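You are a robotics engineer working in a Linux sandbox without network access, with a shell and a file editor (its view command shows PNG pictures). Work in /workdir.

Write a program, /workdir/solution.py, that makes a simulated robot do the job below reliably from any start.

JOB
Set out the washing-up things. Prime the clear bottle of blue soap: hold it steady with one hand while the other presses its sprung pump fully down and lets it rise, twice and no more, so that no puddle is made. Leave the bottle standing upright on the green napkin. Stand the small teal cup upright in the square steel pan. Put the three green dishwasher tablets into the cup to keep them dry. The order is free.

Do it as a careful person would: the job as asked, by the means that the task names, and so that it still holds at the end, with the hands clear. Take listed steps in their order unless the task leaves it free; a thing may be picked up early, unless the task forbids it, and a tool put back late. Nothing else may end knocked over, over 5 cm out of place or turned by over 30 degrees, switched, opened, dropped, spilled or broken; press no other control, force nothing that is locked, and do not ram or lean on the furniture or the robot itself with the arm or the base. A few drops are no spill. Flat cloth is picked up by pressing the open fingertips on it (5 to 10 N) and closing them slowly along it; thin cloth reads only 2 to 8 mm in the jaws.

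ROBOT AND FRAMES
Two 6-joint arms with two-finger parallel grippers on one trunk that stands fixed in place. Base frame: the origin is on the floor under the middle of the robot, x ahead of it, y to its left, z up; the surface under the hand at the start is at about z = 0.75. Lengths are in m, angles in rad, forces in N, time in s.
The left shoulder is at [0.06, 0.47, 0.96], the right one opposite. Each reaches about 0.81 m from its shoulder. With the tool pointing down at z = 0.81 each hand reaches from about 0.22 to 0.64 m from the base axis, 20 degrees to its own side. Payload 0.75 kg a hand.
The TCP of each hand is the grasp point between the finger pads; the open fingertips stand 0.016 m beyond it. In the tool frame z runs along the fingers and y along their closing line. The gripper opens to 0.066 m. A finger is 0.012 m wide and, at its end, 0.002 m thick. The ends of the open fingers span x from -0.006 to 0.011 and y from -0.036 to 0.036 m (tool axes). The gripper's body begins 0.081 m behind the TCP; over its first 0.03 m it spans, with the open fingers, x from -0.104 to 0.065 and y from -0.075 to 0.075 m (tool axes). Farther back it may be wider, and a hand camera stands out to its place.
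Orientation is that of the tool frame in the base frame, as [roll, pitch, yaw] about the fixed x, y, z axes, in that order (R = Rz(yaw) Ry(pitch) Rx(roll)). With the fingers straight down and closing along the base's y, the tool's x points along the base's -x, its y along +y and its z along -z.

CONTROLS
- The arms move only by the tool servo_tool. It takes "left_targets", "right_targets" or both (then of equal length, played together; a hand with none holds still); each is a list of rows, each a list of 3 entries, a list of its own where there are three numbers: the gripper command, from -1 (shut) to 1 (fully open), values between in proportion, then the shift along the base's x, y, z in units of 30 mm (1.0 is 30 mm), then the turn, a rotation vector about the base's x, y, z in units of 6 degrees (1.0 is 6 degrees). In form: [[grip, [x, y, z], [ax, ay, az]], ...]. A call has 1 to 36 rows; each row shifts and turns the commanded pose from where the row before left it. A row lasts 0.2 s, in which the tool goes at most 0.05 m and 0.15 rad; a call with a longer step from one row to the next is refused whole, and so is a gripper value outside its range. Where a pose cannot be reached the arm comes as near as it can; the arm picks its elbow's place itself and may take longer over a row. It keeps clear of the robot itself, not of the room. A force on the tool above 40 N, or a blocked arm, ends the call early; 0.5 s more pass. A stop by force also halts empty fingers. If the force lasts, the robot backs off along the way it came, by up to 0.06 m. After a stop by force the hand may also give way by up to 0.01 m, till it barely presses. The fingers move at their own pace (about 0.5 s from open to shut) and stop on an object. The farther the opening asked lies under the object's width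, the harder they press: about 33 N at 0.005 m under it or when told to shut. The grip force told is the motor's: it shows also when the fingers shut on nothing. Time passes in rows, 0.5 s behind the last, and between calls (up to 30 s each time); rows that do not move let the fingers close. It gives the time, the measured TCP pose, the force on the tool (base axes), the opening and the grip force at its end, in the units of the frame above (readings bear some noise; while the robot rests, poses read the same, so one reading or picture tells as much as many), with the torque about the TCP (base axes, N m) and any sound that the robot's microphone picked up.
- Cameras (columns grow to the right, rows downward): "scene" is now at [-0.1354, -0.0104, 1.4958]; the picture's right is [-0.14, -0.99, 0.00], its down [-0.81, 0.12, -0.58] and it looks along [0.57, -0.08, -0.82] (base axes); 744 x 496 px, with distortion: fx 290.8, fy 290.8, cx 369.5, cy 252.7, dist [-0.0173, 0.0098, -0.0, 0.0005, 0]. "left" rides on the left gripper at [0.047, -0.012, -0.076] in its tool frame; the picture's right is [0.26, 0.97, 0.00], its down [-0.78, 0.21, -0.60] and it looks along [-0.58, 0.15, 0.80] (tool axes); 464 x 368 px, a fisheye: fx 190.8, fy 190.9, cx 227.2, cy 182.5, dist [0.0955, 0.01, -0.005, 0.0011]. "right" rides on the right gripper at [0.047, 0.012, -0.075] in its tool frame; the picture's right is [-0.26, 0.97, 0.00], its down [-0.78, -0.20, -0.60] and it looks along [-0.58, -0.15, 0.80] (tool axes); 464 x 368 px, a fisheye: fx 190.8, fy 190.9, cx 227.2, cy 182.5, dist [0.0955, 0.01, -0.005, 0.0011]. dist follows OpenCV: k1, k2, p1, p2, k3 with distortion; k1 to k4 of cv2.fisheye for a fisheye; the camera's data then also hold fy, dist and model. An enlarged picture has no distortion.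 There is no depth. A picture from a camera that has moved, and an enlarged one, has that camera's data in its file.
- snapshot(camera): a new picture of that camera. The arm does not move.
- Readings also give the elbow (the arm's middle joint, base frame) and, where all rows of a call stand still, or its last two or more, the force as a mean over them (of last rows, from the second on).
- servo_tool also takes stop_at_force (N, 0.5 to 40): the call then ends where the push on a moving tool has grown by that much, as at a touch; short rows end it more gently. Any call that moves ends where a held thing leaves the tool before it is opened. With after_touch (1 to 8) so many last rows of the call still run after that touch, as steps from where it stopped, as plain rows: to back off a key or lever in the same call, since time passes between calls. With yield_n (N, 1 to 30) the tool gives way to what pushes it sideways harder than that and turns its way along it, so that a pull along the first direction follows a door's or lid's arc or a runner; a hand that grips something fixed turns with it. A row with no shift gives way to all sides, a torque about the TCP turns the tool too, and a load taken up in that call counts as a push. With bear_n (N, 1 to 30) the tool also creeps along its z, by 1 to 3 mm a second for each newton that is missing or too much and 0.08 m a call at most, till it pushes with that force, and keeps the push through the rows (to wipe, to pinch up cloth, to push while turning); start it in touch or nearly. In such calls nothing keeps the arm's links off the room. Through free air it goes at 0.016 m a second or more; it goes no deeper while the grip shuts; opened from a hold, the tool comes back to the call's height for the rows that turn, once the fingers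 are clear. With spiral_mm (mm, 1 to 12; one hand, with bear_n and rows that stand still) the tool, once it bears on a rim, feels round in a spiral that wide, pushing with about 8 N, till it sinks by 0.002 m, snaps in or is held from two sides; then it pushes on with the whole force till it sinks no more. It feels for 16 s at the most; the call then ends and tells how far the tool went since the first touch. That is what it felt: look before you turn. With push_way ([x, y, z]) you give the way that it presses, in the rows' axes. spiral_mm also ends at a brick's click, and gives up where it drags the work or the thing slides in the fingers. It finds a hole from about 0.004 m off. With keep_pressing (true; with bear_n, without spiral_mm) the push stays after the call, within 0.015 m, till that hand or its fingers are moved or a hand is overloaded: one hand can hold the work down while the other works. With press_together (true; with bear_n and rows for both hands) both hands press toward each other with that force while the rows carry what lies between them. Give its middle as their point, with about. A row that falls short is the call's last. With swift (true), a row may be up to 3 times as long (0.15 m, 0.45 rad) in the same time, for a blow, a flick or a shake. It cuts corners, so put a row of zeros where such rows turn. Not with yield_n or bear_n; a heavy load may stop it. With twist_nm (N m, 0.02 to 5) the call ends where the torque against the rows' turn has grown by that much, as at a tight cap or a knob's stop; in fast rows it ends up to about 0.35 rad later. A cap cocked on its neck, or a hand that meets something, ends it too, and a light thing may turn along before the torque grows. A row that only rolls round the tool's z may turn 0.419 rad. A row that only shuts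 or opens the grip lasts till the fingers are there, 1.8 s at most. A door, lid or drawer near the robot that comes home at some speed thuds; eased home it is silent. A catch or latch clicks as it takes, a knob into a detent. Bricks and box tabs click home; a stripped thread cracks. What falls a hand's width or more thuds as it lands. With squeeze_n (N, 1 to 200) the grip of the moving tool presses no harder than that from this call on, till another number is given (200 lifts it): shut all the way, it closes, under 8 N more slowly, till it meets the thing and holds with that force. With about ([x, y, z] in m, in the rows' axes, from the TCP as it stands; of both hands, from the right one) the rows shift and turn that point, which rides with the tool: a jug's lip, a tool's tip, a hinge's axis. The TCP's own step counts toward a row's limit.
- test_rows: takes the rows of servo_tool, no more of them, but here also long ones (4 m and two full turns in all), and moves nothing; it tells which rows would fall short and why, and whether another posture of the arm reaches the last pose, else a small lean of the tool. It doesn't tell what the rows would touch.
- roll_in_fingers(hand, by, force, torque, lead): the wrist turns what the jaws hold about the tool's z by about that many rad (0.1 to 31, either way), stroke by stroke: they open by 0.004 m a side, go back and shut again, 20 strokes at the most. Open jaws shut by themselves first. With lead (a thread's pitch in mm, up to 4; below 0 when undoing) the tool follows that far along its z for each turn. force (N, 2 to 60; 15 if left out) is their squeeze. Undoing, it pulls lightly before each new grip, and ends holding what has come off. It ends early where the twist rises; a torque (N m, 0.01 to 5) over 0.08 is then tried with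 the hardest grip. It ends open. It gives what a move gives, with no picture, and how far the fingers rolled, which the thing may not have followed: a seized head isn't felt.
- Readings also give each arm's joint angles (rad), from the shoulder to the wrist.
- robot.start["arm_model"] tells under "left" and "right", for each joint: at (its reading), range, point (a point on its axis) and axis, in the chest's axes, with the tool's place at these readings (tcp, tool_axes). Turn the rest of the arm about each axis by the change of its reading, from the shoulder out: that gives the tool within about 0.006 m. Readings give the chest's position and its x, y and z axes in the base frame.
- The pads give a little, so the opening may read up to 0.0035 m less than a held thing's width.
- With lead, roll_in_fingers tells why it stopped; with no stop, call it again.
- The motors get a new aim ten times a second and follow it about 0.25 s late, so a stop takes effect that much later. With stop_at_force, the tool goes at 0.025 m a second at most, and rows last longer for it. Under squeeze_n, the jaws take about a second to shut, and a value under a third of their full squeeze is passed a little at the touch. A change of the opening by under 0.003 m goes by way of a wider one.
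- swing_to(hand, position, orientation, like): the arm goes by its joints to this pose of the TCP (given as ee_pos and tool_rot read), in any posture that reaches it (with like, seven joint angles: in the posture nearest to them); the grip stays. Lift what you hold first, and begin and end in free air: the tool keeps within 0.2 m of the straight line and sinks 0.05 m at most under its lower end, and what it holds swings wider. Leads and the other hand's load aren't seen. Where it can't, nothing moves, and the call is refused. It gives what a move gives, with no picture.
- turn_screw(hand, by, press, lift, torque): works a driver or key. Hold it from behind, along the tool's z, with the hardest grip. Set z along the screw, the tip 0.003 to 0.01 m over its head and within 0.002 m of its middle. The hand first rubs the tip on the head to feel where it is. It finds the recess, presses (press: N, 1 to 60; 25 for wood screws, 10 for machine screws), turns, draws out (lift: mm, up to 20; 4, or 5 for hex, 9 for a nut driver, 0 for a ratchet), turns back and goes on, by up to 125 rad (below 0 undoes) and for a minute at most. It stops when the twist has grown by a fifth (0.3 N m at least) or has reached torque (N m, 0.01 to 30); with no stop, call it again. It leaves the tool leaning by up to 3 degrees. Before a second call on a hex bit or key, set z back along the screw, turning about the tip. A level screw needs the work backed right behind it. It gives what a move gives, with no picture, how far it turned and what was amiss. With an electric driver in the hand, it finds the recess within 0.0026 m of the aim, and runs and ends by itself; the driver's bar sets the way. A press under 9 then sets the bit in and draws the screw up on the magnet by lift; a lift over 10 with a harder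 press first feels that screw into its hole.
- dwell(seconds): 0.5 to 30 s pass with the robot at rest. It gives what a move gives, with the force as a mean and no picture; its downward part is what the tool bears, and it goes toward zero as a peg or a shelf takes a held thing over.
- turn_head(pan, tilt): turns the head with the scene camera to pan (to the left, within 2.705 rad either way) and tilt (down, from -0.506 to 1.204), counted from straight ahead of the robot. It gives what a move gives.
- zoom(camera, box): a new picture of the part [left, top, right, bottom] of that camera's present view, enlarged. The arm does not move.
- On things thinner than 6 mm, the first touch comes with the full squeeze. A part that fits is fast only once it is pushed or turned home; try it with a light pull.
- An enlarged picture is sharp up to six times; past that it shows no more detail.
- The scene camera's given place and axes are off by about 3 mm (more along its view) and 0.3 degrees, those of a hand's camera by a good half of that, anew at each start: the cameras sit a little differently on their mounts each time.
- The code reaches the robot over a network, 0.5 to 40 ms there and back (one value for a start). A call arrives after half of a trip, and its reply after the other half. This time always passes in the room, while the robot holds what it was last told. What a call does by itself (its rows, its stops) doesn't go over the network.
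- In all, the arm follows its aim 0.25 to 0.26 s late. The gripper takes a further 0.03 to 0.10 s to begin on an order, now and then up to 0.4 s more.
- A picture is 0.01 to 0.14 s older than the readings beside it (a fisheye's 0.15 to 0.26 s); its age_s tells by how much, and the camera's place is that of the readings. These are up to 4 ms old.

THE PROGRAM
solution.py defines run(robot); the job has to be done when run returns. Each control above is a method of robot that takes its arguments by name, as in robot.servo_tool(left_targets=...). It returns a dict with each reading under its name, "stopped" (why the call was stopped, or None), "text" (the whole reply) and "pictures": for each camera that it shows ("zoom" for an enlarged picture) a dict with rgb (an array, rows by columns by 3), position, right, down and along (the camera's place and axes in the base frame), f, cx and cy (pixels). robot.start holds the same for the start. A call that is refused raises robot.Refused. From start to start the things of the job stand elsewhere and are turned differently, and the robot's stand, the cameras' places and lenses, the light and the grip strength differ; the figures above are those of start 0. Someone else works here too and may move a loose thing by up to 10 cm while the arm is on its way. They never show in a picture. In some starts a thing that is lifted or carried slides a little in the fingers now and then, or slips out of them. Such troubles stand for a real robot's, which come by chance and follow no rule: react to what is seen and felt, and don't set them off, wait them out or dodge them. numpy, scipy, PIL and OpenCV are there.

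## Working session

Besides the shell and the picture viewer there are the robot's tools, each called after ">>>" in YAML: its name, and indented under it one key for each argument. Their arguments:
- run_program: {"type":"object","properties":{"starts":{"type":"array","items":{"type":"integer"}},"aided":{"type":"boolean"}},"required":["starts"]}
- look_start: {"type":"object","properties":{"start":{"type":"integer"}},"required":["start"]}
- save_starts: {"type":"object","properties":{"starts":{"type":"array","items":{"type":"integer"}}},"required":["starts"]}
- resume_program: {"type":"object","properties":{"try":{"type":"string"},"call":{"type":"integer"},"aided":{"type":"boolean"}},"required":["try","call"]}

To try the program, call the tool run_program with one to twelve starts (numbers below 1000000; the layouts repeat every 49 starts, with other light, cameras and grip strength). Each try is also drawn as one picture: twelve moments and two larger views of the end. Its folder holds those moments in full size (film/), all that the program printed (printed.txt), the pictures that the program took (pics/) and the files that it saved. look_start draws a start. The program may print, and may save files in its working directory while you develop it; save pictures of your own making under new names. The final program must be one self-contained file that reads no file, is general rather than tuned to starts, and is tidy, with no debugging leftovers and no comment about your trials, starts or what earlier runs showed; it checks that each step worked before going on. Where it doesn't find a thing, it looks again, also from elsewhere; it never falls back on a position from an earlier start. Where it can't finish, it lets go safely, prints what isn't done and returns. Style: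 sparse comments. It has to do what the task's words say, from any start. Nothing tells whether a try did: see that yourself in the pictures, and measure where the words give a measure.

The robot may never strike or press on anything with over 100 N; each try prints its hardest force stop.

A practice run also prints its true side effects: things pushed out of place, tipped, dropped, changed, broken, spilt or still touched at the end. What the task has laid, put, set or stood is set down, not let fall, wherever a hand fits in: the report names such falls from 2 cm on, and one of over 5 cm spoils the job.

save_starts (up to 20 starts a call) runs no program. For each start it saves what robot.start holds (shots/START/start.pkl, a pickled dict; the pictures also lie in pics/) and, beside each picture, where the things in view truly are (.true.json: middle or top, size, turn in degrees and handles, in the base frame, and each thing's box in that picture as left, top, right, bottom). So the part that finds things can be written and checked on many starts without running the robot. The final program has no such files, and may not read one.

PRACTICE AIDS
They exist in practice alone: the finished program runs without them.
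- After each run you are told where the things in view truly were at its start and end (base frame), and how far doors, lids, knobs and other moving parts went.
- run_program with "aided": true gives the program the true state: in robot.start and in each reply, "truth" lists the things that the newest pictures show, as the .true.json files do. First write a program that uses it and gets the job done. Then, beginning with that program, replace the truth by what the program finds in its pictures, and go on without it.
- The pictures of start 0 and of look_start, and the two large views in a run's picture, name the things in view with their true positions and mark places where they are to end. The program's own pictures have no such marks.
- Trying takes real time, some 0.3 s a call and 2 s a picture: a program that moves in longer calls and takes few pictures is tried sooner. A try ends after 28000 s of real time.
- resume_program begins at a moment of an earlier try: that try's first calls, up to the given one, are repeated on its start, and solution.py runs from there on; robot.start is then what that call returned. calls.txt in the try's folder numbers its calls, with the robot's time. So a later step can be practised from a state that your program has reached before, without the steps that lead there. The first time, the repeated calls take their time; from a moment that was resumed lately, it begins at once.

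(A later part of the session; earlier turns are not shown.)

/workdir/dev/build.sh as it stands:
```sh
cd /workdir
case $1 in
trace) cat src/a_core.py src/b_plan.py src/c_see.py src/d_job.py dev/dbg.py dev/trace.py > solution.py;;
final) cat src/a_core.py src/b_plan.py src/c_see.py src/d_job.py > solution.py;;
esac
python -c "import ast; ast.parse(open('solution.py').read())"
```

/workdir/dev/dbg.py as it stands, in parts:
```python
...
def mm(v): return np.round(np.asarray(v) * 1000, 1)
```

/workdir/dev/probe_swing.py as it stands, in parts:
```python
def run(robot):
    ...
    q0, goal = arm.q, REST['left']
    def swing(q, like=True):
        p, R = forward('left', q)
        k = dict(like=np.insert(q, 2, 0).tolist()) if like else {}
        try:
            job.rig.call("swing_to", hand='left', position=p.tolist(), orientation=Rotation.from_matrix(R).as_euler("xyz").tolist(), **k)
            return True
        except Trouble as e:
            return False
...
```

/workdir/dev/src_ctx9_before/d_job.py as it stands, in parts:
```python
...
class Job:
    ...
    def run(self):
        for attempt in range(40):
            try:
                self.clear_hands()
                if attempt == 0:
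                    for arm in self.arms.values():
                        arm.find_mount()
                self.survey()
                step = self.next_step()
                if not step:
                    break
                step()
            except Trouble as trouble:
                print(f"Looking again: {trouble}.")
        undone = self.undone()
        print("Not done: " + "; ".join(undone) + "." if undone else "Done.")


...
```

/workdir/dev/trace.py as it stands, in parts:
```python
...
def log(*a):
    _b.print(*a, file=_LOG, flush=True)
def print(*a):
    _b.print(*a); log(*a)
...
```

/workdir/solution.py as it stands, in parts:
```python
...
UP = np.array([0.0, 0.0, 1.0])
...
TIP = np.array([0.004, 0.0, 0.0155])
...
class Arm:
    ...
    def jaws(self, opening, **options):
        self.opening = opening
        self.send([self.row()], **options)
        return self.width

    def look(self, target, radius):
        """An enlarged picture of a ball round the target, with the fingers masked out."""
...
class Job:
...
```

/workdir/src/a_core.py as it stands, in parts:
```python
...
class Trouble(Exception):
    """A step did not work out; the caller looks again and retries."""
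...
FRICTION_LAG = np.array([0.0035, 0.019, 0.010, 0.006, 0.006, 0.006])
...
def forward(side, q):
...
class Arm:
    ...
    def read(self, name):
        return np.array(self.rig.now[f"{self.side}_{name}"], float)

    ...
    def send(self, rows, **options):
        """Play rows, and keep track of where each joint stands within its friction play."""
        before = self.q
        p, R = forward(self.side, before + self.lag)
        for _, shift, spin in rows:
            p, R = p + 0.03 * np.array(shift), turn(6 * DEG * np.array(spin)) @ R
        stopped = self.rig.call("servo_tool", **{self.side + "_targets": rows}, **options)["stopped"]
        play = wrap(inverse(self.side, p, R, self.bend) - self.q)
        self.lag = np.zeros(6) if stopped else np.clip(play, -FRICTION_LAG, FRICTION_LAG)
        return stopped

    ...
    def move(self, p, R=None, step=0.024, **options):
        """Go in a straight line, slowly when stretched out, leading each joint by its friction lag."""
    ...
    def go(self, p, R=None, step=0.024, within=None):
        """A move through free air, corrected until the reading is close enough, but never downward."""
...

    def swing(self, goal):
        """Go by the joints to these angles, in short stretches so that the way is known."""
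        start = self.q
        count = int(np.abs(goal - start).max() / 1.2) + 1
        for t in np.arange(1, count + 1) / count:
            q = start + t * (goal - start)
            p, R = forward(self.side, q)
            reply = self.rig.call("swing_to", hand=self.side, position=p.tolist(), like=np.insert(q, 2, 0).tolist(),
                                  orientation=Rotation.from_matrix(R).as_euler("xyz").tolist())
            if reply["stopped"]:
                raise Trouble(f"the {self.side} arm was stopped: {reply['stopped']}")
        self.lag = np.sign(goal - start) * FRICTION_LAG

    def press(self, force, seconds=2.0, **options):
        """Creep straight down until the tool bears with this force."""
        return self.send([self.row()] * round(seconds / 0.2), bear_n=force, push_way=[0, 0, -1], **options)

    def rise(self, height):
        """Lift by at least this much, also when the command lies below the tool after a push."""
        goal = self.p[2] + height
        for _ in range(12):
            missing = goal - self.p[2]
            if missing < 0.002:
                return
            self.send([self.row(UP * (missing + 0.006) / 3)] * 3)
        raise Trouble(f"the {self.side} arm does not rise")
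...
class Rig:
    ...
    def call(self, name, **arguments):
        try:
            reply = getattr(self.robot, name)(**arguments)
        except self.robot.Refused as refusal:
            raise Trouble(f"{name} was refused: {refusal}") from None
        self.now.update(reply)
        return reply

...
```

>>> resume_program:
  try: "080_start4020"
  call: 209

```text
start 4020: the program ran to its end; ended at 254 s after 30 calls; force stops 0; side effects: tab is still touched; picture: runs/083_start4020/film.png
truly, at the start (base frame, m): hand soap bottle middle [0.385, -0.018, 0.828], turned 156.0 degrees; hand soap pump middle [0.387, -0.014, 0.928], slid to -0.0 (shut 0.0, open 0.013); green napkin middle [0.52, -0.26, 0.75], its own corners [[0.647, -0.091, 0.75], [0.35, -0.133, 0.75], [0.392, -0.429, 0.75], [0.689, -0.388, 0.75]], 100% lying open; brush cup middle [0.4, 0.25, 0.788], turned 180.0 degrees; cakepan top [0.55, 0.14, 0.754], turned -180.0 degrees; dishwasher tablet middle [0.26, 0.149, 0.758], turned 44.0 degrees; dishwasher tablet middle [0.283, 0.063, 0.758], turned 88.0 degrees; dishwasher tablet middle [0.416, 0.104, 0.758], turned -82.0 degrees; cake pan middle [0.55, 0.14, 0.772], turned -180.0 degrees; bunch of keys middle [0.4, -0.28, 0.754], turned -150.0 degrees
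truly, at the end (base frame, m): hand soap bottle middle [0.524, -0.26, 0.829], turned 89.0 degrees; hand soap pump middle [0.528, -0.26, 0.929], slid to -0.0 (shut 0.0, open 0.013); green napkin middle [0.52, -0.26, 0.75], its own corners [[0.647, -0.091, 0.75], [0.35, -0.133, 0.75], [0.392, -0.429, 0.75], [0.689, -0.388, 0.75]], 100% lying open; brush cup middle [0.401, 0.251, 0.788], turned 179.0 degrees; cakepan top [0.55, 0.14, 0.754], turned -180.0 degrees; dishwasher tablet middle [0.287, 0.399, 1.065], turned -31.0 degrees; bunch of keys middle [0.4, -0.28, 0.754], turned -150.0 degrees
truly, parts that move: hand soap pump slides from 0 (shut) to 13 (open) mm: -0 at the start, -0 to -0 on the way, -0 at the end
q0 [ 0.607  0.173  1.983 -2.409 -0.286  2.25 ] [0.447 0.155 0.939] OK [ 0.609  0.178  1.988 -2.396 -0.288  2.231]
q1 [ 0.756 -0.023  1.983 -2.409 -0.286  2.25 ] [0.392 0.105 1.036] OK [ 0.756  0.017  1.981 -2.407 -0.293  2.243]
q2 [ 0.756  0.173  1.938 -2.409 -0.286  2.25 ] [0.406 0.092 0.956] OK [ 0.754  0.178  1.95  -2.417 -0.29   2.258]
q3 [ 0.756  0.173  1.983 -1.606 -0.286  2.25 ] [0.399 0.073 0.972] OK [ 0.756  0.18   1.981 -1.628 -0.286  2.265]
q4 [ 0.756  0.173  1.983 -2.409  0.379  2.25 ] [0.491 0.131 1.023] OK [ 0.756  0.182  1.984 -2.4    0.365  2.241]
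q5 [ 0.756  0.173  1.983 -2.409 -0.286  1.503] [0.396 0.101 0.939] OK [ 0.757  0.182  1.984 -2.423 -0.288  1.518]
q345 [ 0.756  0.173  1.983 -1.606  0.379  1.503] [0.487 0.169 0.979] refused 
q012 [ 0.607 -0.023  1.938 -2.409 -0.286  2.25 ] [0.451 0.153 1.056] OK [ 0.609  0.016  1.955 -2.4   -0.29   2.238]
q34 [ 0.756  0.173  1.983 -1.606  0.379  2.25 ] [0.487 0.169 0.979] refused 
q45 [ 0.756  0.173  1.983 -2.409  0.379  1.503] [0.491 0.131 1.023] refused 
q35 [ 0.756  0.173  1.983 -1.606 -0.286  1.503] [0.399 0.073 0.972] OK [ 0.756  0.178  1.983 -1.614 -0.288  1.513]
q01235 [ 0.607 -0.023  1.938 -1.606 -0.286  1.503] [0.451 0.13  1.093] OK [ 0.609  0.017  1.951 -1.618 -0.288  1.504]
t.2 [ 0.666  0.055  1.956 -1.927  0.113  1.802] [0.49  0.159 1.051] OK [ 0.668  0.098  1.97  -1.958  0.106  1.827]
True True True True True [ 0.304 -0.393  1.861 -0.002  1.703  0.009]
```

```bash
cd /workdir; python - <<'EOF'
s=open('src/a_core.py').read()
a=s.index('    def swing(self, goal):'); b=s.index('    def press(self')
new='''    def swing(self, goal):
        """Go by the joints to these angles, in short hops so that the way is known."""
        start = self.q
        stops = np.linspace(start, goal, int(np.abs(goal - start).max() / 1.2) + 2)
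        for before, q in zip(stops, stops[1:]):
            self.hop(before, q)
        self.lag = np.sign(goal - start) * FRICTION_LAG

    def hop(self, start, goal):
        """A refused hop is halved, and one too short for that is made as a straight move."""
        p, R = forward(self.side, goal)
        try:
            reply = self.rig.call("swing_to", hand=self.side, position=p.tolist(), like=np.insert(goal, 2, 0).tolist(),
                                  orientation=Rotation.from_matrix(R).as_euler("xyz").tolist())
        except Trouble:
            if np.abs(goal - start).max() < 0.15:
                self.go(p, R)
            else:
                self.hop(start, (start + goal) / 2)
                self.hop((start + goal) / 2, goal)
            return
        if reply["stopped"]:
            raise Trouble(f"the {self.side} arm was stopped: {reply['stopped']}")

'''
open('src/a_core.py','w').write(s[:a]+new+s[b:])
s=open('src/d_job.py').read()
open('src/d_job.py','w').write(s.replace('for attempt in range(40):','for attempt in range(50):'))
s=open('dev/probe_swing.py').read()
a=s.index("    def swing(q, like")
s=s[:a]+'''    call = job.rig.call; log = []; mode = ['real']
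    def traced(name, **k):
        try:
            if name == 'swing_to' and mode[0] == 'never': raise Trouble('x')
            r = call(name, **k); log.append(name[:2] + ('!' if r['stopped'] else '')); return r
        except Trouble:
            log.append('R'); raise
    job.rig.call = traced
    arm.swing(goal); print(log, arm.q, arm.p); log.clear()
    arm.swing(q0); print(log, arm.q, arm.p); log.clear()
    mode[0] = 'never'
    arm.swing(goal); print(''.join(log), arm.q, arm.p, arm.width); log.clear()
'''
open('dev/probe_swing3.py','w').write(s)
EOF
awk 'length>120 {print FILENAME": "FNR}' src/*.py; sh dev/build.sh final; cat dev/probe_swing3.py >> solution.py
```

```text
(no output)
```

>>> resume_program:
  try: "080_start4020"
  call: 209

```text
start 4020: the program ran to its end; ended at 257 s after 36 calls; force stops 0; side effects: tab is still touched; picture: runs/084_start4020/film.png
truly, at the start (base frame, m): hand soap bottle middle [0.385, -0.018, 0.828], turned 156.0 degrees; hand soap pump middle [0.387, -0.014, 0.928], slid to -0.0 (shut 0.0, open 0.013); green napkin middle [0.52, -0.26, 0.75], its own corners [[0.647, -0.091, 0.75], [0.35, -0.133, 0.75], [0.392, -0.429, 0.75], [0.689, -0.388, 0.75]], 100% lying open; brush cup middle [0.4, 0.25, 0.788], turned 180.0 degrees; cakepan top [0.55, 0.14, 0.754], turned -180.0 degrees; dishwasher tablet middle [0.26, 0.149, 0.758], turned 44.0 degrees; dishwasher tablet middle [0.283, 0.063, 0.758], turned 88.0 degrees; dishwasher tablet middle [0.416, 0.104, 0.758], turned -82.0 degrees; cake pan middle [0.55, 0.14, 0.772], turned -180.0 degrees; bunch of keys middle [0.4, -0.28, 0.754], turned -150.0 degrees
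truly, at the end (base frame, m): hand soap bottle middle [0.524, -0.26, 0.829], turned 89.0 degrees; hand soap pump middle [0.528, -0.26, 0.929], slid to -0.0 (shut 0.0, open 0.013); green napkin middle [0.52, -0.26, 0.75], its own corners [[0.647, -0.091, 0.75], [0.35, -0.133, 0.75], [0.392, -0.429, 0.75], [0.689, -0.388, 0.75]], 100% lying open; brush cup middle [0.401, 0.251, 0.788], turned 179.0 degrees; cakepan top [0.55, 0.14, 0.754], turned -180.0 degrees; dishwasher tablet middle [0.286, 0.398, 1.075], turned -31.0 degrees; bunch of keys middle [0.4, -0.28, 0.754], turned -150.0 degrees
truly, parts that move: hand soap pump slides from 0 (shut) to 13 (open) mm: -0 at the start, -0 to -0 on the way, -0 at the end
['R', 'sw', 'sw', 'sw', 'sw'] [ 0.305 -0.389  1.861 -0.003  1.705  0.01 ] [0.282 0.401 1.09 ]
['sw', 'sw', 'R', 'sw', 'sw'] [ 0.754  0.176  1.979 -2.41  -0.281  2.253] [0.398 0.102 0.939]
RRRRseRseRRseRseRRRseRseRRseRseRRRRseRseRRseRseRRRseRseRRseRseRRRRseRseRRseRseRRRseRseRRseRse [ 0.307 -0.415  1.845 -0.002  1.71   0.01 ] [0.28  0.4   1.101] 0.0254
```

```bash
cd /workdir; sh dev/build.sh final; md5sum solution.py; tail -4 solution.py
```

```text
1cda7bb91c5e0b2f0f96f600212159b8  solution.py


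def run(robot):
    Job(robot).run()
```

>>> run_program:
  starts: [4020,4030,4031,4032,4033,4034,4035,4036,4037,4038,4039,4040]
  aided: false

```text
start 4020: the program ran to its end; ended at 258 s after 256 calls; force stops 0; side effects: none; picture: runs/085_start4020/film.png
truly, at the start (base frame, m): hand soap bottle middle [0.385, -0.018, 0.828], turned 156.0 degrees; hand soap pump middle [0.387, -0.014, 0.928], slid to -0.0 (shut 0.0, open 0.013); green napkin middle [0.52, -0.26, 0.75], its own corners [[0.647, -0.091, 0.75], [0.35, -0.133, 0.75], [0.392, -0.429, 0.75], [0.689, -0.388, 0.75]], 100% lying open; brush cup middle [0.4, 0.25, 0.788], turned 180.0 degrees; cakepan top [0.55, 0.14, 0.754], turned -180.0 degrees; dishwasher tablet middle [0.26, 0.149, 0.758], turned 44.0 degrees; dishwasher tablet middle [0.283, 0.063, 0.758], turned 88.0 degrees; dishwasher tablet middle [0.416, 0.104, 0.758], turned -82.0 degrees; cake pan middle [0.55, 0.14, 0.772], turned -180.0 degrees; bunch of keys middle [0.4, -0.28, 0.754], turned -150.0 degrees
truly, at the end (base frame, m): hand soap bottle middle [0.522, -0.258, 0.829], turned 89.0 degrees; hand soap pump middle [0.526, -0.258, 0.929], slid to -0.0 (shut 0.0, open 0.013); green napkin middle [0.52, -0.26, 0.75], its own corners [[0.647, -0.091, 0.75], [0.35, -0.133, 0.75], [0.392, -0.429, 0.75], [0.688, -0.388, 0.75]], 100% lying open; brush cup middle [0.513, 0.172, 0.792], turned -179.0 degrees; cakepan top [0.55, 0.14, 0.754], turned -180.0 degrees; dishwasher tablet middle [0.513, 0.17, 0.782], turned 138.0 degrees; dishwasher tablet middle [0.514, 0.174, 0.766], turned 137.0 degrees; dishwasher tablet middle [0.514, 0.169, 0.798], turned -42.0 degrees; bunch of keys middle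 [0.4, -0.28, 0.754], turned -150.0 degrees
truly, parts that move: hand soap pump slides from 0 (shut) to 13 (open) mm: -0 at the start, -0 to 13 on the way, -0 at the end
Done.

start 4030: the program ran to its end; ended at 285 s after 273 calls; force stops 0; side effects: none; picture: runs/085_start4030/film.png
truly, at the start (base frame, m): hand soap bottle middle [0.5, -0.05, 0.828], turned 180.0 degrees; hand soap pump middle [0.5, -0.046, 0.928], slid to -0.0 (shut 0.0, open 0.013); green napkin middle [0.57, -0.26, 0.75], its own corners [[0.697, -0.091, 0.75], [0.4, -0.133, 0.75], [0.442, -0.43, 0.75], [0.739, -0.388, 0.75]], 100% lying open; brush cup middle [0.45, 0.25, 0.788], turned 180.0 degrees; cakepan top [0.6, 0.14, 0.754], turned 180.0 degrees; dishwasher tablet middle [0.314, 0.108, 0.758], turned 16.0 degrees; dishwasher tablet middle [0.287, 0.014, 0.758], turned 132.0 degrees; dishwasher tablet middle [0.414, 0.017, 0.758], turned 170.0 degrees; bunch of keys middle [0.45, -0.28, 0.754], turned -150.0 degrees
truly, at the end (base frame, m): hand soap bottle middle [0.57, -0.256, 0.829], turned -29.0 degrees; hand soap pump middle [0.568, -0.259, 0.929], slid to -0.0 (shut 0.0, open 0.013); green napkin middle [0.57, -0.26, 0.75], its own corners [[0.697, -0.091, 0.75], [0.4, -0.133, 0.75], [0.442, -0.43, 0.75], [0.739, -0.388, 0.75]], 100% lying open; brush cup middle [0.559, 0.166, 0.792], turned -179.0 degrees; cakepan top [0.6, 0.14, 0.754], turned 180.0 degrees; dishwasher tablet middle [0.56, 0.164, 0.766], turned -42.0 degrees; dishwasher tablet middle [0.558, 0.164, 0.782], turned 163.0 degrees; dishwasher tablet middle [0.556, 0.168, 0.798], turned 167.0 degrees; bunch of keys middle [0.45, -0.28, 0.754], turned -150.0 degrees
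truly, parts that move: hand soap pump slides from 0 (shut) to 13 (open) mm: -0 at the start, -0 to 13 on the way, -0 at the end
Done.

start 4031: the program ran to its end; ended at 255 s after 240 calls; force stops 0; side effects: none; picture: runs/085_start4031/film.png
truly, at the start (base frame, m): hand soap bottle middle [0.5, 0.0, 0.828], turned 180.0 degrees; hand soap pump middle [0.5, 0.004, 0.928], slid to -0.0 (shut 0.0, open 0.013); green napkin middle [0.57, -0.21, 0.75], its own corners [[0.697, -0.041, 0.75], [0.4, -0.083, 0.75], [0.442, -0.38, 0.75], [0.739, -0.338, 0.75]], 100% lying open; brush cup middle [0.45, 0.3, 0.788], turned 180.0 degrees; cakepan top [0.6, 0.19, 0.754], turned 180.0 degrees; dishwasher tablet middle [0.419, 0.112, 0.758], turned 170.0 degrees; dishwasher tablet middle [0.318, 0.052, 0.758], turned 35.0 degrees; dishwasher tablet middle [0.353, 0.116, 0.758], turned 93.0 degrees; bunch of keys middle [0.45, -0.23, 0.754], turned -150.0 degrees
truly, at the end (base frame, m): hand soap bottle middle [0.575, -0.213, 0.829], turned 109.0 degrees; hand soap pump middle [0.579, -0.212, 0.929], slid to -0.0 (shut 0.0, open 0.013); green napkin middle [0.569, -0.211, 0.75], its own corners [[0.697, -0.042, 0.75], [0.401, -0.083, 0.75], [0.442, -0.38, 0.75], [0.738, -0.339, 0.75]], 100% lying open; brush cup middle [0.562, 0.216, 0.792], turned -179.0 degrees; cakepan top [0.6, 0.19, 0.754], turned 180.0 degrees; dishwasher tablet middle [0.562, 0.216, 0.782], turned 154.0 degrees; dishwasher tablet middle [0.563, 0.215, 0.766], turned 149.0 degrees; dishwasher tablet middle [0.561, 0.217, 0.798], turned 155.0 degrees; bunch of keys middle [0.45, -0.23, 0.754], turned -150.0 degrees
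truly, parts that move: hand soap pump slides from 0 (shut) to 13 (open) mm: -0 at the start, -0 to 13 on the way, -0 at the end
Done.

start 4032: the program ran to its end; ended at 270 s after 258 calls; force stops 0; side effects: none; picture: runs/085_start4032/film.png
truly, at the start (base frame, m): hand soap bottle middle [0.476, -0.044, 0.828], turned 7.0 degrees; hand soap pump middle [0.476, -0.048, 0.928], slid to -0.0 (shut 0.0, open 0.013); green napkin middle [0.57, -0.26, 0.75], its own corners [[0.697, -0.091, 0.75], [0.4, -0.133, 0.75], [0.442, -0.429, 0.75], [0.739, -0.388, 0.75]], 100% lying open; brush cup middle [0.45, 0.25, 0.788], turned 180.0 degrees; cakepan top [0.6, 0.14, 0.754], turned -180.0 degrees; dishwasher tablet middle [0.393, 0.127, 0.758], turned -110.0 degrees; dishwasher tablet middle [0.34, -0.042, 0.758], turned 36.0 degrees; dishwasher tablet middle [0.339, 0.088, 0.758], turned 138.0 degrees; bunch of keys middle [0.45, -0.28, 0.754], turned -150.0 degrees
truly, at the end (base frame, m): hand soap bottle middle [0.572, -0.261, 0.829], turned -30.0 degrees; hand soap pump middle [0.57, -0.265, 0.929], slid to -0.0 (shut 0.0, open 0.013); green napkin middle [0.57, -0.26, 0.75], its own corners [[0.697, -0.091, 0.75], [0.4, -0.133, 0.75], [0.442, -0.429, 0.75], [0.739, -0.388, 0.75]], 100% lying open; brush cup middle [0.57, 0.156, 0.792], turned 158.0 degrees; cakepan top [0.6, 0.14, 0.754], turned -180.0 degrees; dishwasher tablet middle [0.571, 0.155, 0.766], turned -41.0 degrees; dishwasher tablet middle [0.568, 0.158, 0.798], turned -58.0 degrees; dishwasher tablet middle [0.568, 0.157, 0.782], turned 134.0 degrees; bunch of keys middle [0.45, -0.28, 0.754], turned -150.0 degrees
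truly, parts that move: hand soap pump slides from 0 (shut) to 13 (open) mm: -0 at the start, -0 to 13 on the way, -0 at the end
Looking again: the cup is not in the fingers.
Done.

start 4033: the program ran to its end; ended at 307 s after 282 calls; force stops 0; side effects: none; picture: runs/085_start4033/film.png
truly, at the start (base frame, m): hand soap bottle middle [0.559, -0.034, 0.828], turned -167.0 degrees; hand soap pump middle [0.558, -0.03, 0.928], slid to -0.0 (shut 0.0, open 0.013); green napkin middle [0.52, -0.26, 0.75], its own corners [[0.647, -0.091, 0.75], [0.35, -0.133, 0.75], [0.392, -0.429, 0.75], [0.689, -0.388, 0.75]], 100% lying open; brush cup middle [0.4, 0.25, 0.788], turned 180.0 degrees; cakepan top [0.55, 0.14, 0.754], turned -180.0 degrees; dishwasher tablet middle [0.337, 0.07, 0.758], turned -171.0 degrees; dishwasher tablet middle [0.287, 0.011, 0.758], turned -82.0 degrees; dishwasher tablet middle [0.363, -0.012, 0.758], turned -176.0 degrees; cake pan middle [0.55, 0.14, 0.772], turned -180.0 degrees
truly, at the end (base frame, m): hand soap bottle middle [0.522, -0.269, 0.829], turned 91.0 degrees; hand soap pump middle [0.526, -0.269, 0.929], slid to -0.0 (shut 0.0, open 0.013); green napkin middle [0.52, -0.26, 0.75], its own corners [[0.648, -0.091, 0.75], [0.352, -0.134, 0.75], [0.392, -0.429, 0.75], [0.689, -0.389, 0.75]], 100% lying open; brush cup middle [0.523, 0.165, 0.792], turned -179.0 degrees; cakepan top [0.55, 0.14, 0.754], turned 180.0 degrees; dishwasher tablet middle [0.524, 0.167, 0.766], turned 139.0 degrees; dishwasher tablet middle [0.526, 0.166, 0.782], turned -38.0 degrees; dishwasher tablet middle [0.521, 0.168, 0.798], turned -35.0 degrees; bunch of keys middle [0.4, -0.281, 0.754], turned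 -150.0 degrees
truly, parts that move: hand soap pump slides from 0 (shut) to 13 (open) mm: -0 at the start, -0 to 13 on the way, -0 at the end
Done.

start 4034: the program ran to its end; ended at 304 s after 280 calls; force stops 0; side effects: none; picture: runs/085_start4034/film.png
truly, at the start (base frame, m): hand soap bottle middle [0.583, 0.059, 0.828], turned 178.0 degrees; hand soap pump middle [0.583, 0.063, 0.928], slid to -0.0 (shut 0.0, open 0.013); green napkin middle [0.52, -0.16, 0.75], its own corners [[0.647, 0.009, 0.75], [0.35, -0.033, 0.75], [0.392, -0.33, 0.75], [0.689, -0.288, 0.75]], 100% lying open; brush cup middle [0.4, 0.35, 0.788], turned 180.0 degrees; cakepan top [0.55, 0.24, 0.754], turned 180.0 degrees; dishwasher tablet middle [0.335, 0.228, 0.758], turned -85.0 degrees; dishwasher tablet middle [0.244, 0.117, 0.758], turned -74.0 degrees; dishwasher tablet middle [0.336, 0.082, 0.758], turned 96.0 degrees; bunch of keys middle [0.4, -0.18, 0.754], turned -150.0 degrees
truly, at the end (base frame, m): hand soap bottle middle [0.527, -0.165, 0.829], turned 89.0 degrees; hand soap pump middle [0.531, -0.165, 0.929], slid to -0.0 (shut 0.0, open 0.013); green napkin middle [0.52, -0.16, 0.75], its own corners [[0.647, 0.009, 0.75], [0.35, -0.033, 0.75], [0.392, -0.329, 0.75], [0.689, -0.288, 0.75]], 100% lying open; brush cup middle [0.548, 0.245, 0.792], turned 179.0 degrees; cakepan top [0.55, 0.24, 0.754], turned 180.0 degrees; dishwasher tablet middle [0.547, 0.246, 0.798], turned -28.0 degrees; dishwasher tablet middle [0.548, 0.247, 0.782], turned -21.0 degrees; dishwasher tablet middle [0.549, 0.246, 0.766], turned 162.0 degrees; bunch of keys middle [0.4, -0.18, 0.754], turned -150.0 degrees
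truly, parts that move: hand soap pump slides from 0 (shut) to 13 (open) mm: -0 at the start, -0 to 13 on the way, -0 at the end
Done.

start 4035: the program ran to its end; ended at 259 s after 248 calls; force stops 0; side effects: none; picture: runs/085_start4035/film.png
truly, at the start (base frame, m): hand soap bottle middle [0.478, -0.038, 0.828], turned -94.0 degrees; hand soap pump middle [0.474, -0.038, 0.928], slid to -0.0 (shut 0.0, open 0.013); green napkin middle [0.57, -0.26, 0.75], its own corners [[0.697, -0.091, 0.75], [0.4, -0.133, 0.75], [0.442, -0.429, 0.75], [0.739, -0.388, 0.75]], 100% lying open; brush cup middle [0.45, 0.25, 0.788], turned 180.0 degrees; cakepan top [0.6, 0.14, 0.754], turned -180.0 degrees; dishwasher tablet middle [0.325, 0.123, 0.758], turned -61.0 degrees; dishwasher tablet middle [0.34, 0.048, 0.758], turned -27.0 degrees; dishwasher tablet middle [0.389, -0.011, 0.758], turned -78.0 degrees; bunch of keys middle [0.45, -0.28, 0.754], turned -150.0 degrees
truly, at the end (base frame, m): hand soap bottle middle [0.571, -0.26, 0.829], turned -31.0 degrees; hand soap pump middle [0.569, -0.263, 0.929], slid to -0.0 (shut 0.0, open 0.013); green napkin middle [0.57, -0.26, 0.75], its own corners [[0.697, -0.091, 0.75], [0.4, -0.133, 0.75], [0.442, -0.429, 0.75], [0.739, -0.388, 0.75]], 100% lying open; brush cup middle [0.558, 0.166, 0.792], turned -177.0 degrees; cakepan top [0.6, 0.14, 0.754], turned 180.0 degrees; dishwasher tablet middle [0.557, 0.165, 0.782], turned -14.0 degrees; dishwasher tablet middle [0.558, 0.167, 0.766], turned -14.0 degrees; dishwasher tablet middle [0.557, 0.163, 0.798], turned 3.0 degrees; bunch of keys middle [0.45, -0.28, 0.754], turned -150.0 degrees
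truly, parts that move: hand soap pump slides from 0 (shut) to 13 (open) mm: -0 at the start, -0 to 13 on the way, -0 at the end
Looking again: the tablet is not where it was.
Done.

start 4036: the program ran to its end; ended at 259 s after 253 calls; force stops 0; side effects: none; picture: runs/085_start4036/film.png
truly, at the start (base frame, m): hand soap bottle middle [0.498, -0.028, 0.828], turned 23.0 degrees; hand soap pump middle [0.5, -0.032, 0.928], slid to -0.0 (shut 0.0, open 0.013); green napkin middle [0.52, -0.26, 0.75], its own corners [[0.647, -0.091, 0.75], [0.35, -0.133, 0.75], [0.392, -0.43, 0.75], [0.689, -0.388, 0.75]], 100% lying open; brush cup middle [0.4, 0.25, 0.788], turned 180.0 degrees; cakepan top [0.55, 0.14, 0.754], turned 180.0 degrees; dishwasher tablet middle [0.402, 0.144, 0.758], turned 33.0 degrees; dishwasher tablet middle [0.326, 0.112, 0.758], turned 177.0 degrees; dishwasher tablet middle [0.377, -0.011, 0.758], turned -178.0 degrees; cake pan middle [0.55, 0.14, 0.772], turned 180.0 degrees; bunch of keys middle [0.4, -0.28, 0.754], turned -150.0 degrees
truly, at the end (base frame, m): hand soap bottle middle [0.518, -0.256, 0.829], turned 9.0 degrees; hand soap pump middle [0.519, -0.259, 0.929], slid to -0.0 (shut 0.0, open 0.013); green napkin middle [0.519, -0.26, 0.75], its own corners [[0.647, -0.091, 0.75], [0.35, -0.133, 0.75], [0.392, -0.429, 0.75], [0.689, -0.388, 0.75]], 100% lying open; brush cup middle [0.514, 0.167, 0.792], turned -179.0 degrees; cakepan top [0.55, 0.14, 0.754], turned 180.0 degrees; dishwasher tablet middle [0.515, 0.167, 0.782], turned 131.0 degrees; dishwasher tablet middle [0.513, 0.165, 0.766], turned 158.0 degrees; dishwasher tablet middle [0.513, 0.166, 0.798], turned 149.0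 degrees; bunch of keys middle [0.4, -0.28, 0.754], turned -150.0 degrees
truly, parts that move: hand soap pump slides from 0 (shut) to 13 (open) mm: -0 at the start, -0 to 13 on the way, -0 at the end
Done.

start 4037: the program ran to its end; ended at 253 s after 230 calls; force stops 0; side effects: none; picture: runs/085_start4037/film.png
truly, at the start (base frame, m): hand soap bottle middle [0.453, -0.027, 0.828], turned 83.0 degrees; hand soap pump middle [0.457, -0.028, 0.928], slid to -0.0 (shut 0.0, open 0.013); green napkin middle [0.52, -0.26, 0.75], its own corners [[0.647, -0.091, 0.75], [0.35, -0.133, 0.75], [0.392, -0.43, 0.75], [0.689, -0.388, 0.75]], 100% lying open; brush cup middle [0.4, 0.25, 0.788], turned 180.0 degrees; cakepan top [0.55, 0.14, 0.754], turned 180.0 degrees; dishwasher tablet middle [0.337, 0.14, 0.758], turned -84.0 degrees; dishwasher tablet middle [0.339, 0.062, 0.758], turned -103.0 degrees; dishwasher tablet middle [0.354, -0.019, 0.758], turned -55.0 degrees; bunch of keys middle [0.4, -0.28, 0.754], turned -150.0 degrees
truly, at the end (base frame, m): hand soap bottle middle [0.519, -0.267, 0.829], turned 11.0 degrees; hand soap pump middle [0.519, -0.271, 0.929], slid to -0.0 (shut 0.0, open 0.013); green napkin middle [0.519, -0.26, 0.75], its own corners [[0.647, -0.091, 0.75], [0.35, -0.133, 0.75], [0.392, -0.429, 0.75], [0.689, -0.388, 0.75]], 100% lying open; brush cup middle [0.523, 0.156, 0.792], turned 177.0 degrees; cakepan top [0.55, 0.14, 0.754], turned 180.0 degrees; dishwasher tablet middle [0.522, 0.158, 0.766], turned -36.0 degrees; dishwasher tablet middle [0.525, 0.155, 0.782], turned -40.0 degrees; dishwasher tablet middle [0.524, 0.158, 0.798], turned -35.0 degrees; bunch of keys middle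 [0.4, -0.28, 0.754], turned -150.0 degrees
truly, parts that move: hand soap pump slides from 0 (shut) to 13 (open) mm: -0 at the start, -0 to 13 on the way, -0 at the end
Done.

start 4038: the program ran to its end; ended at 301 s after 289 calls; force stops 0; side effects: none; picture: runs/085_start4038/film.png
truly, at the start (base frame, m): hand soap bottle middle [0.467, 0.037, 0.828], turned 90.0 degrees; hand soap pump middle [0.471, 0.037, 0.928], slid to -0.0 (shut 0.0, open 0.013); green napkin middle [0.52, -0.21, 0.75], its own corners [[0.647, -0.041, 0.75], [0.35, -0.083, 0.75], [0.392, -0.38, 0.75], [0.689, -0.338, 0.75]], 100% lying open; brush cup middle [0.4, 0.3, 0.788], turned 180.0 degrees; cakepan top [0.55, 0.19, 0.754], turned 180.0 degrees; dishwasher tablet middle [0.413, 0.173, 0.758], turned 35.0 degrees; dishwasher tablet middle [0.371, -0.015, 0.758], turned -79.0 degrees; dishwasher tablet middle [0.35, 0.054, 0.758], turned 39.0 degrees; bunch of keys middle [0.4, -0.23, 0.754], turned -150.0 degrees; cake pan middle [0.55, 0.19, 0.772], turned 180.0 degrees
truly, at the end (base frame, m): hand soap bottle middle [0.513, -0.213, 0.829], turned 10.0 degrees; hand soap pump middle [0.514, -0.217, 0.929], slid to -0.0 (shut 0.0, open 0.013); green napkin middle [0.52, -0.21, 0.75], its own corners [[0.647, -0.041, 0.75], [0.35, -0.083, 0.75], [0.392, -0.379, 0.75], [0.689, -0.338, 0.75]], 100% lying open; brush cup middle [0.536, 0.202, 0.792], turned 178.0 degrees; cakepan top [0.55, 0.19, 0.754], turned 180.0 degrees; dishwasher tablet middle [0.535, 0.203, 0.798], turned -16.0 degrees; dishwasher tablet middle [0.533, 0.202, 0.782], turned -3.0 degrees; dishwasher tablet middle [0.536, 0.204, 0.766], turned -18.0 degrees;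 bunch of keys middle [0.4, -0.23, 0.754], turned -150.0 degrees
truly, parts that move: hand soap pump slides from 0 (shut) to 13 (open) mm: -0 at the start, -0 to 13 on the way, -0 at the end
Looking again: the tablet is not where it was.
Done.

start 4039: the program ran to its end; ended at 244 s after 232 calls; force stops 0; side effects: none; picture: runs/085_start4039/film.png
truly, at the start (base frame, m): hand soap bottle middle [0.483, -0.035, 0.828], turned -89.0 degrees; hand soap pump middle [0.479, -0.035, 0.928], slid to -0.0 (shut 0.0, open 0.013); green napkin middle [0.52, -0.26, 0.75], its own corners [[0.647, -0.091, 0.75], [0.35, -0.133, 0.75], [0.392, -0.43, 0.75], [0.689, -0.388, 0.75]], 100% lying open; brush cup middle [0.4, 0.25, 0.788], turned 180.0 degrees; cakepan top [0.55, 0.14, 0.754], turned 180.0 degrees; dishwasher tablet middle [0.363, 0.14, 0.758], turned 86.0 degrees; dishwasher tablet middle [0.333, 0.066, 0.758], turned 32.0 degrees; dishwasher tablet middle [0.389, 0.025, 0.758], turned 169.0 degrees; bunch of keys middle [0.4, -0.28, 0.754], turned -150.0 degrees; cake pan middle [0.55, 0.14, 0.772], turned 180.0 degrees
truly, at the end (base frame, m): hand soap bottle middle [0.517, -0.253, 0.829], turned 11.0 degrees; hand soap pump middle [0.518, -0.257, 0.929], slid to -0.0 (shut 0.0, open 0.013); green napkin middle [0.519, -0.26, 0.75], its own corners [[0.647, -0.091, 0.75], [0.35, -0.133, 0.75], [0.392, -0.43, 0.75], [0.689, -0.388, 0.75]], 100% lying open; brush cup middle [0.52, 0.156, 0.792], turned -172.0 degrees; cakepan top [0.55, 0.14, 0.754], turned 180.0 degrees; dishwasher tablet middle [0.521, 0.155, 0.766], turned 150.0 degrees; dishwasher tablet middle [0.522, 0.159, 0.782], turned 142.0 degrees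; dishwasher tablet middle [0.517, 0.153, 0.798], turned 140.0 degrees; bunch of keys middle [0.4, -0.28, 0.754], turned -150.0 degrees
truly, parts that move: hand soap pump slides from 0 (shut) to 13 (open) mm: -0 at the start, -0 to 13 on the way, -0 at the end
Done.

start 4040: the program ran to its end; ended at 634 s after 485 calls; force stops 0; side effects: hand soap tipped; hand soap on the floor; spilled 3 ml or g; hand soap was dropped, not set down; picture: runs/085_start4040/film.png
truly, at the start (base frame, m): hand soap bottle middle [0.543, 0.01, 0.828], turned -5.0 degrees; hand soap pump middle [0.543, 0.006, 0.928], slid to -0.0 (shut 0.0, open 0.013); green napkin middle [0.52, -0.21, 0.75], its own corners [[0.647, -0.041, 0.75], [0.35, -0.083, 0.75], [0.392, -0.38, 0.75], [0.689, -0.338, 0.75]], 100% lying open; brush cup middle [0.4, 0.3, 0.788], turned 180.0 degrees; cakepan top [0.55, 0.19, 0.754], turned 180.0 degrees; dishwasher tablet middle [0.417, 0.158, 0.758], turned 67.0 degrees; dishwasher tablet middle [0.314, 0.154, 0.758], turned 38.0 degrees; dishwasher tablet middle [0.321, 0.076, 0.758], turned -99.0 degrees; bunch of keys middle [0.4, -0.23, 0.754], turned -150.0 degrees; cake pan middle [0.55, 0.19, 0.772], turned 180.0 degrees
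truly, at the end (base frame, m): hand soap bottle middle [-0.252, -1.053, 0.039], turned -165.0 degrees; hand soap pump middle [-0.282, -0.958, 0.037], slid to -0.0 (shut 0.0, open 0.013); green napkin middle [0.519, -0.21, 0.75], its own corners [[0.647, -0.041, 0.75], [0.35, -0.083, 0.75], [0.392, -0.379, 0.75], [0.689, -0.338, 0.75]], 100% lying open; brush cup middle [0.535, 0.198, 0.792], turned 179.0 degrees; cakepan top [0.55, 0.19, 0.754], turned 180.0 degrees; dishwasher tablet middle [0.536, 0.198, 0.798], turned 180.0 degrees; dishwasher tablet middle [0.534, 0.199, 0.782], turned -26.0 degrees; dishwasher tablet middle [0.533, 0.198, 0.766], turned -18.0 degrees; bunch of keys middle [0.4, -0.23, 0.754], turned -150.0 degrees
truly, parts that move: hand soap pump slides from 0 (shut) to 13 (open) mm: -0 at the start, -0 to 13 on the way, -0 at the end
Looking again: the bottle stays in the fingers.
Looking again: the tablet is not where it was.
Looking again: the tablet is not where it was.
Looking again: the tablet is not where it was.
Looking again: the tablet is not where it was.
Looking again: the tablet is not where it was.
Looking again: the tablet is not where it was.
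Looking again: the tablet is not where it was.
Looking again: the tablet is not where it was.
Looking again: the tablet is not where it was.
Looking again: the tablet is not where it was.
Looking again: the tablet is not where it was.
Not done: the bottle does not stand on the napkin; the bottle was not found.
```

View /workdir/runs/085_start4040/film.png

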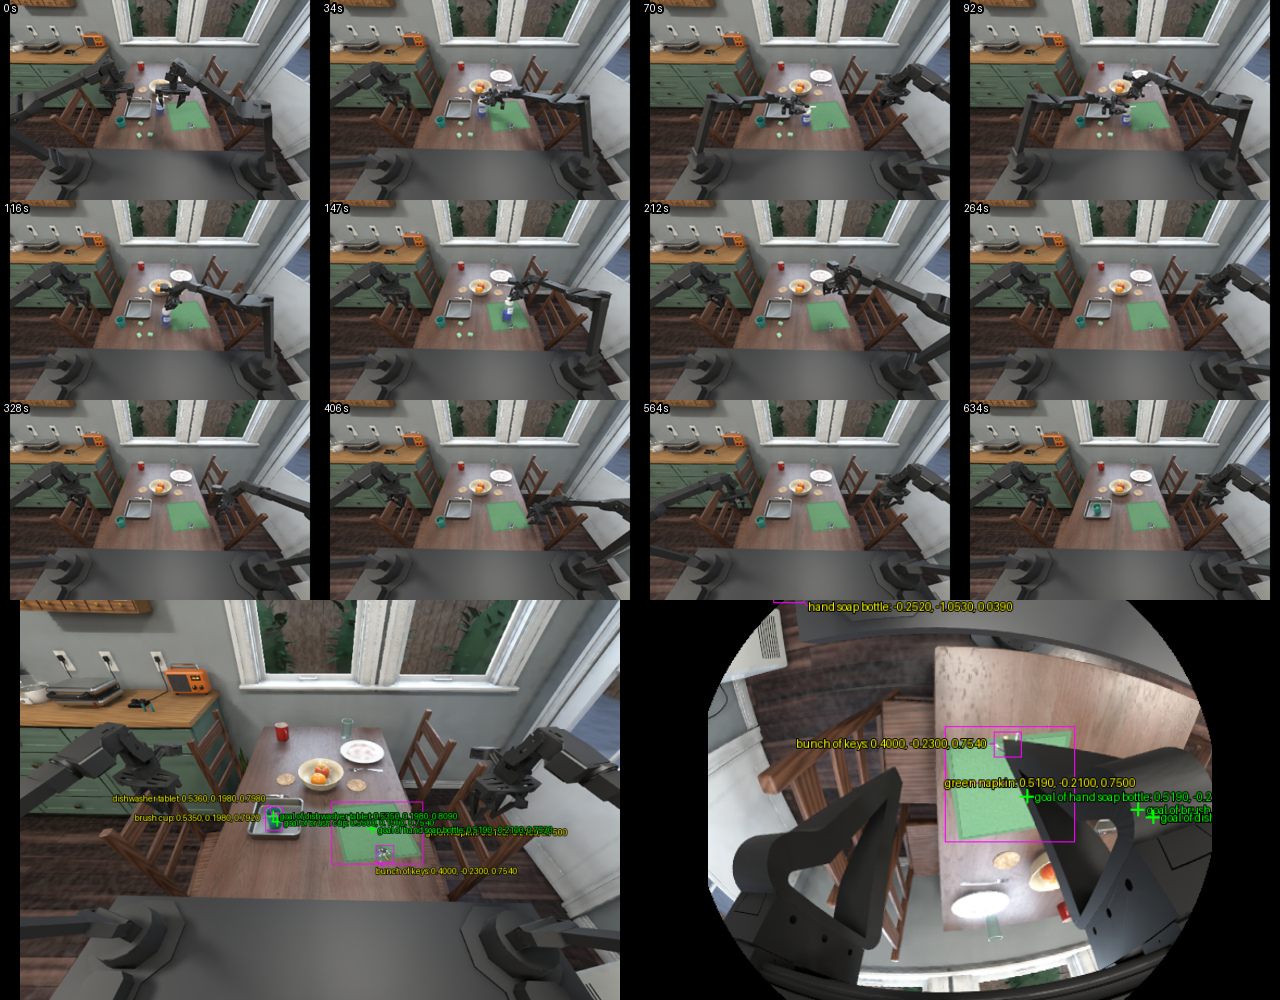

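```bash
cd /workdir; sed -n '100,175p' runs/085_start4040/calls.txt | sed 's/ s / /; s/servo_tool/s/; s/swing_to/SW/; s/zoom/Z/' | tr '\n' ';'; echo; ls runs/085_start4040/pics | grep png | tr '\n' ' ' | cut -c1-1400
```

```text
100 117.3 s;101 117.3 Z;102 118.4 s;103 119.3 s;104 120.2 s;105 121.0 s;106 121.0 Z;107 123.5 s;108 123.5 Z;109 125.8 s;110 125.8 Z;111 126.2 Z;112 127.3 s;113 128.1 s;114 128.8 s;115 129.7 s;116 131.0 s;117 132.5 s;118 132.5 Z;119 136.2 s;120 139.3 s;121 140.2 s;122 141.4 s;123 142.1 s;124 143.5 s;125 143.6 Z;126 147.0 s;127 150.1 s;128 151.1 s;129 152.2 s;130 152.9 s;131 154.3 s;132 154.4 Z;133 158.1 s;134 161.2 s;135 162.1 s;136 163.3 s;137 164.4 s;138 165.9 s;139 167.2 SW;140 168.4 SW;141 168.4 Z;142 173.7 SW;143 173.7 Z;144 178.8 SW;145 180.1 SW;146 180.1 Z;147 184.8 SW;148 186.1 s;149 187.9 SW;150 188.6 s;151 188.6 Z;152 190.1 s;153 190.1 Z;154 191.2 s;155 191.2 Z;156 192.1 s;157 192.2 Z;158 193.2 s;159 194.1 s;160 195.4 s;161 196.9 SW;162 197.6 s;163 197.6 Z;164 198.6 s;165 198.6 Z;166 199.6 s;167 199.6 Z;168 200.6 s;169 200.6 Z;170 201.9 s;171 203.1 s;172 204.2 s;173 205.6 s;174 206.5 s;175 207.9 SW;
000_left.png 000_right.png 000_scene.png 004_zoom.png 005_zoom.png 006_zoom.png 012_zoom.png 015_zoom.png 017_zoom.png 019_zoom.png 021_zoom.png 027_zoom.png 030_zoom.png 032_zoom.png 033_zoom.png 050_zoom.png 057_zoom.png 060_zoom.png 062_zoom.png 065_zoom.png 066_zoom.png 070_zoom.png 072_zoom.png 075_zoom.png 078_zoom.png 083_zoom.png 084_zoom.png 088_zoom.png 092_zoom.png 107_zoom.png 112_zoom.png 114_zoom.png 117_zoom.png 119_zoom.png 124_zoom.png 127_zoom.png 129_zoom.png 130_zoom.png 138_zoom.png 146_zoom.png 154_zoom.png 165_zoom.png 167_zoom.png 171_zoom.png 177_zoom.png 179_zoom.png 181_zoom.png 183_zoom.png 189_zoom.png 192_zoom.png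 194_zoom.png 196_zoom.png 203_zoom.png 206_zoom.png 209_zoom.png 216_zoom.png 218_zoom.png 220_zoom.png 222_zoom.png 231_zoom.png 233_zoom.png 235_zoom.png 237_zoom.png 245_zoom.png 247_zoom.png 250_zoom.png 256_zoom.png 258_zoom.png 260_zoom.png 262_zoom.png 269_zoom.png 272_zoom.png 274_zoom.png 276_zoom.png 283_zoom.png 285_zoom.png 289_zoom.png 295_zoom.png 303_zoom.png 305_zoom.png 308_zoom.png 315_zoom.png 322_zoom.png 324_zoom.png 328_zoom.png 334_zoom.png 342_zoom.png 344_zoom.png 347_zoom.png 352_zoom.png 359_zoom.png 361_zoom.png 364_zoom.png 371_zoom.png 378_zoom.png 380_zoom.png 383_zoom.png 389_zoom.png 395_zoom.png 397_zoom.png 400_zoom.png 408_zoom.png 416_zoom.png 418_zoom.png 422_zoom.png 427_zoom.png 433_zoom.png 435_zoo
```

```bash
cd /workdir; python - <<'EOF'
import cv2, numpy as np
fs=['119','130','138','146','154','165']
ims=[cv2.putText(cv2.resize(cv2.imread(f'runs/085_start4040/pics/{f}_zoom.png'),(420,380)),f,(5,20),0,0.7,(0,255,255),2) for f in fs]
cv2.imwrite('dev/v.png',np.vstack([np.hstack(ims[:3]),np.hstack(ims[3:])]))
EOF
```

```text
(no output)
```

View /workdir/dev/v.png

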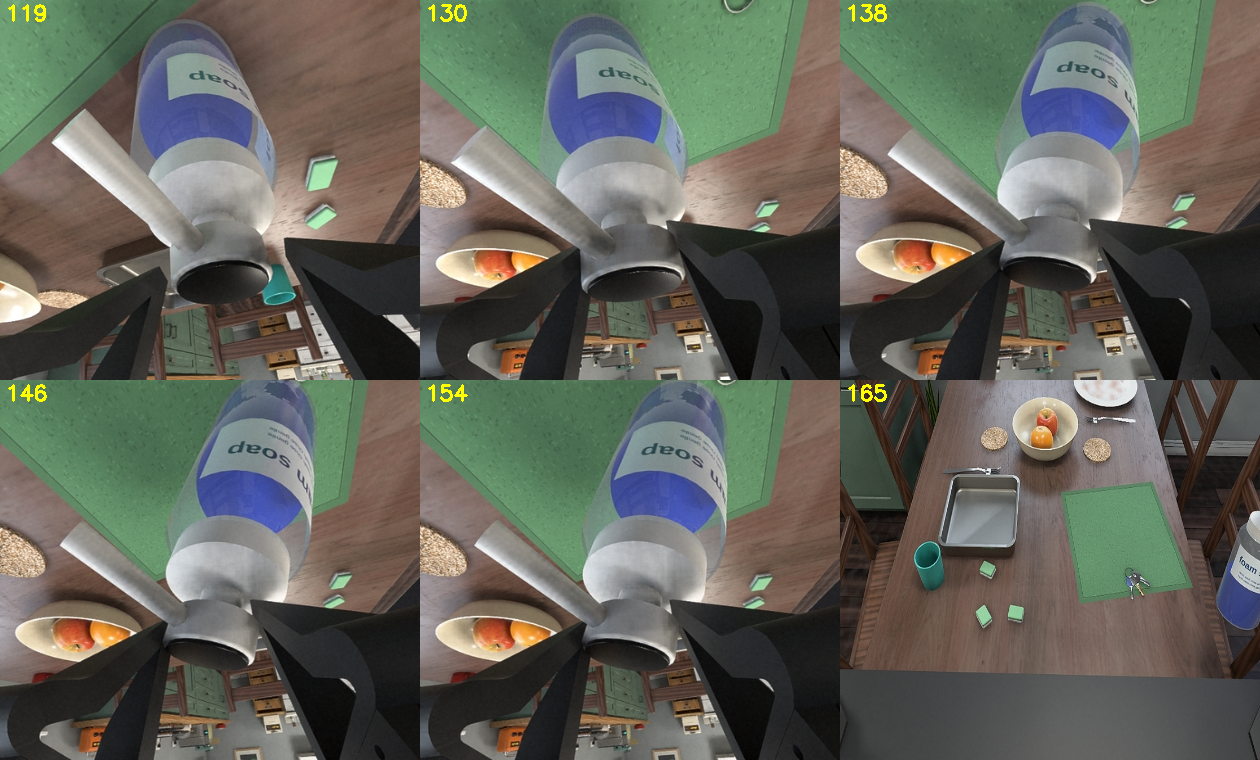

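```bash
cd /workdir; cp solution.py dev/final_085.py; cat > dev/rel_base.py <<'EOF'


def setup(robot):
    start = dict(robot.start); start['pictures'] = {}
    for cam in ('scene', 'left', 'right'):
        start['pictures'][cam] = robot.snapshot(camera=cam)['pictures'][cam]
    class Proxy:
        def __getattr__(s, n): return start if n == 'start' else getattr(robot, n)
    job = Job(Proxy()); job.rig.right.opening = 0.0
    return job
PICS = []
def state(job, name, pic=True, side='right'):
    arm = job.arms[side]
    view = arm.look(arm.p + arm.R @ TIP - 0.02 * UP, 0.08)
    T = {t['name']: t for t in job.rig.now.get('truth', [])}
    b, pu = T.get('hand soap bottle'), T.get('hand soap pump')
    print(name, 'p', mm(arm.p), 'w', mm(arm.width), 'F', arm.read('force'), b and ('bot', b['centre'], b['foot_top_z'], b.get('tilt')), pu and (pu['centre'], round(pu['now'] * 1e3, 1)))
    if pic:
        PICS.append(cv2.putText(cv2.resize(np.uint8(view.rgb[:, :, ::-1]), (400, 360)), name, (5, 20), 0, 0.7, (0, 255, 255), 2))
        ims = PICS + [PICS[0] * 0] * (-len(PICS) % 3)
        cv2.imwrite('seq.png', np.vstack([np.hstack(ims[i:i + 3]) for i in range(0, len(ims), 3)]))
EOF
sh dev/build.sh trace; cat dev/rel_base.py >> solution.py; cat >> solution.py <<'EOF'
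def run(robot):
    job = setup(robot); arm = job.rig.right
    print('R', np.round(arm.R * 100).T.tolist())
    state(job, 'held')
    arm.jaws(0.06); state(job, 'open')
    job.rig.call('dwell', seconds=1.0); state(job, 'wait')
    for i in range(3):
        arm.move(arm.p + 0.012 * UP); state(job, 'up%d' % i)
EOF
```

```text
(no output)
```

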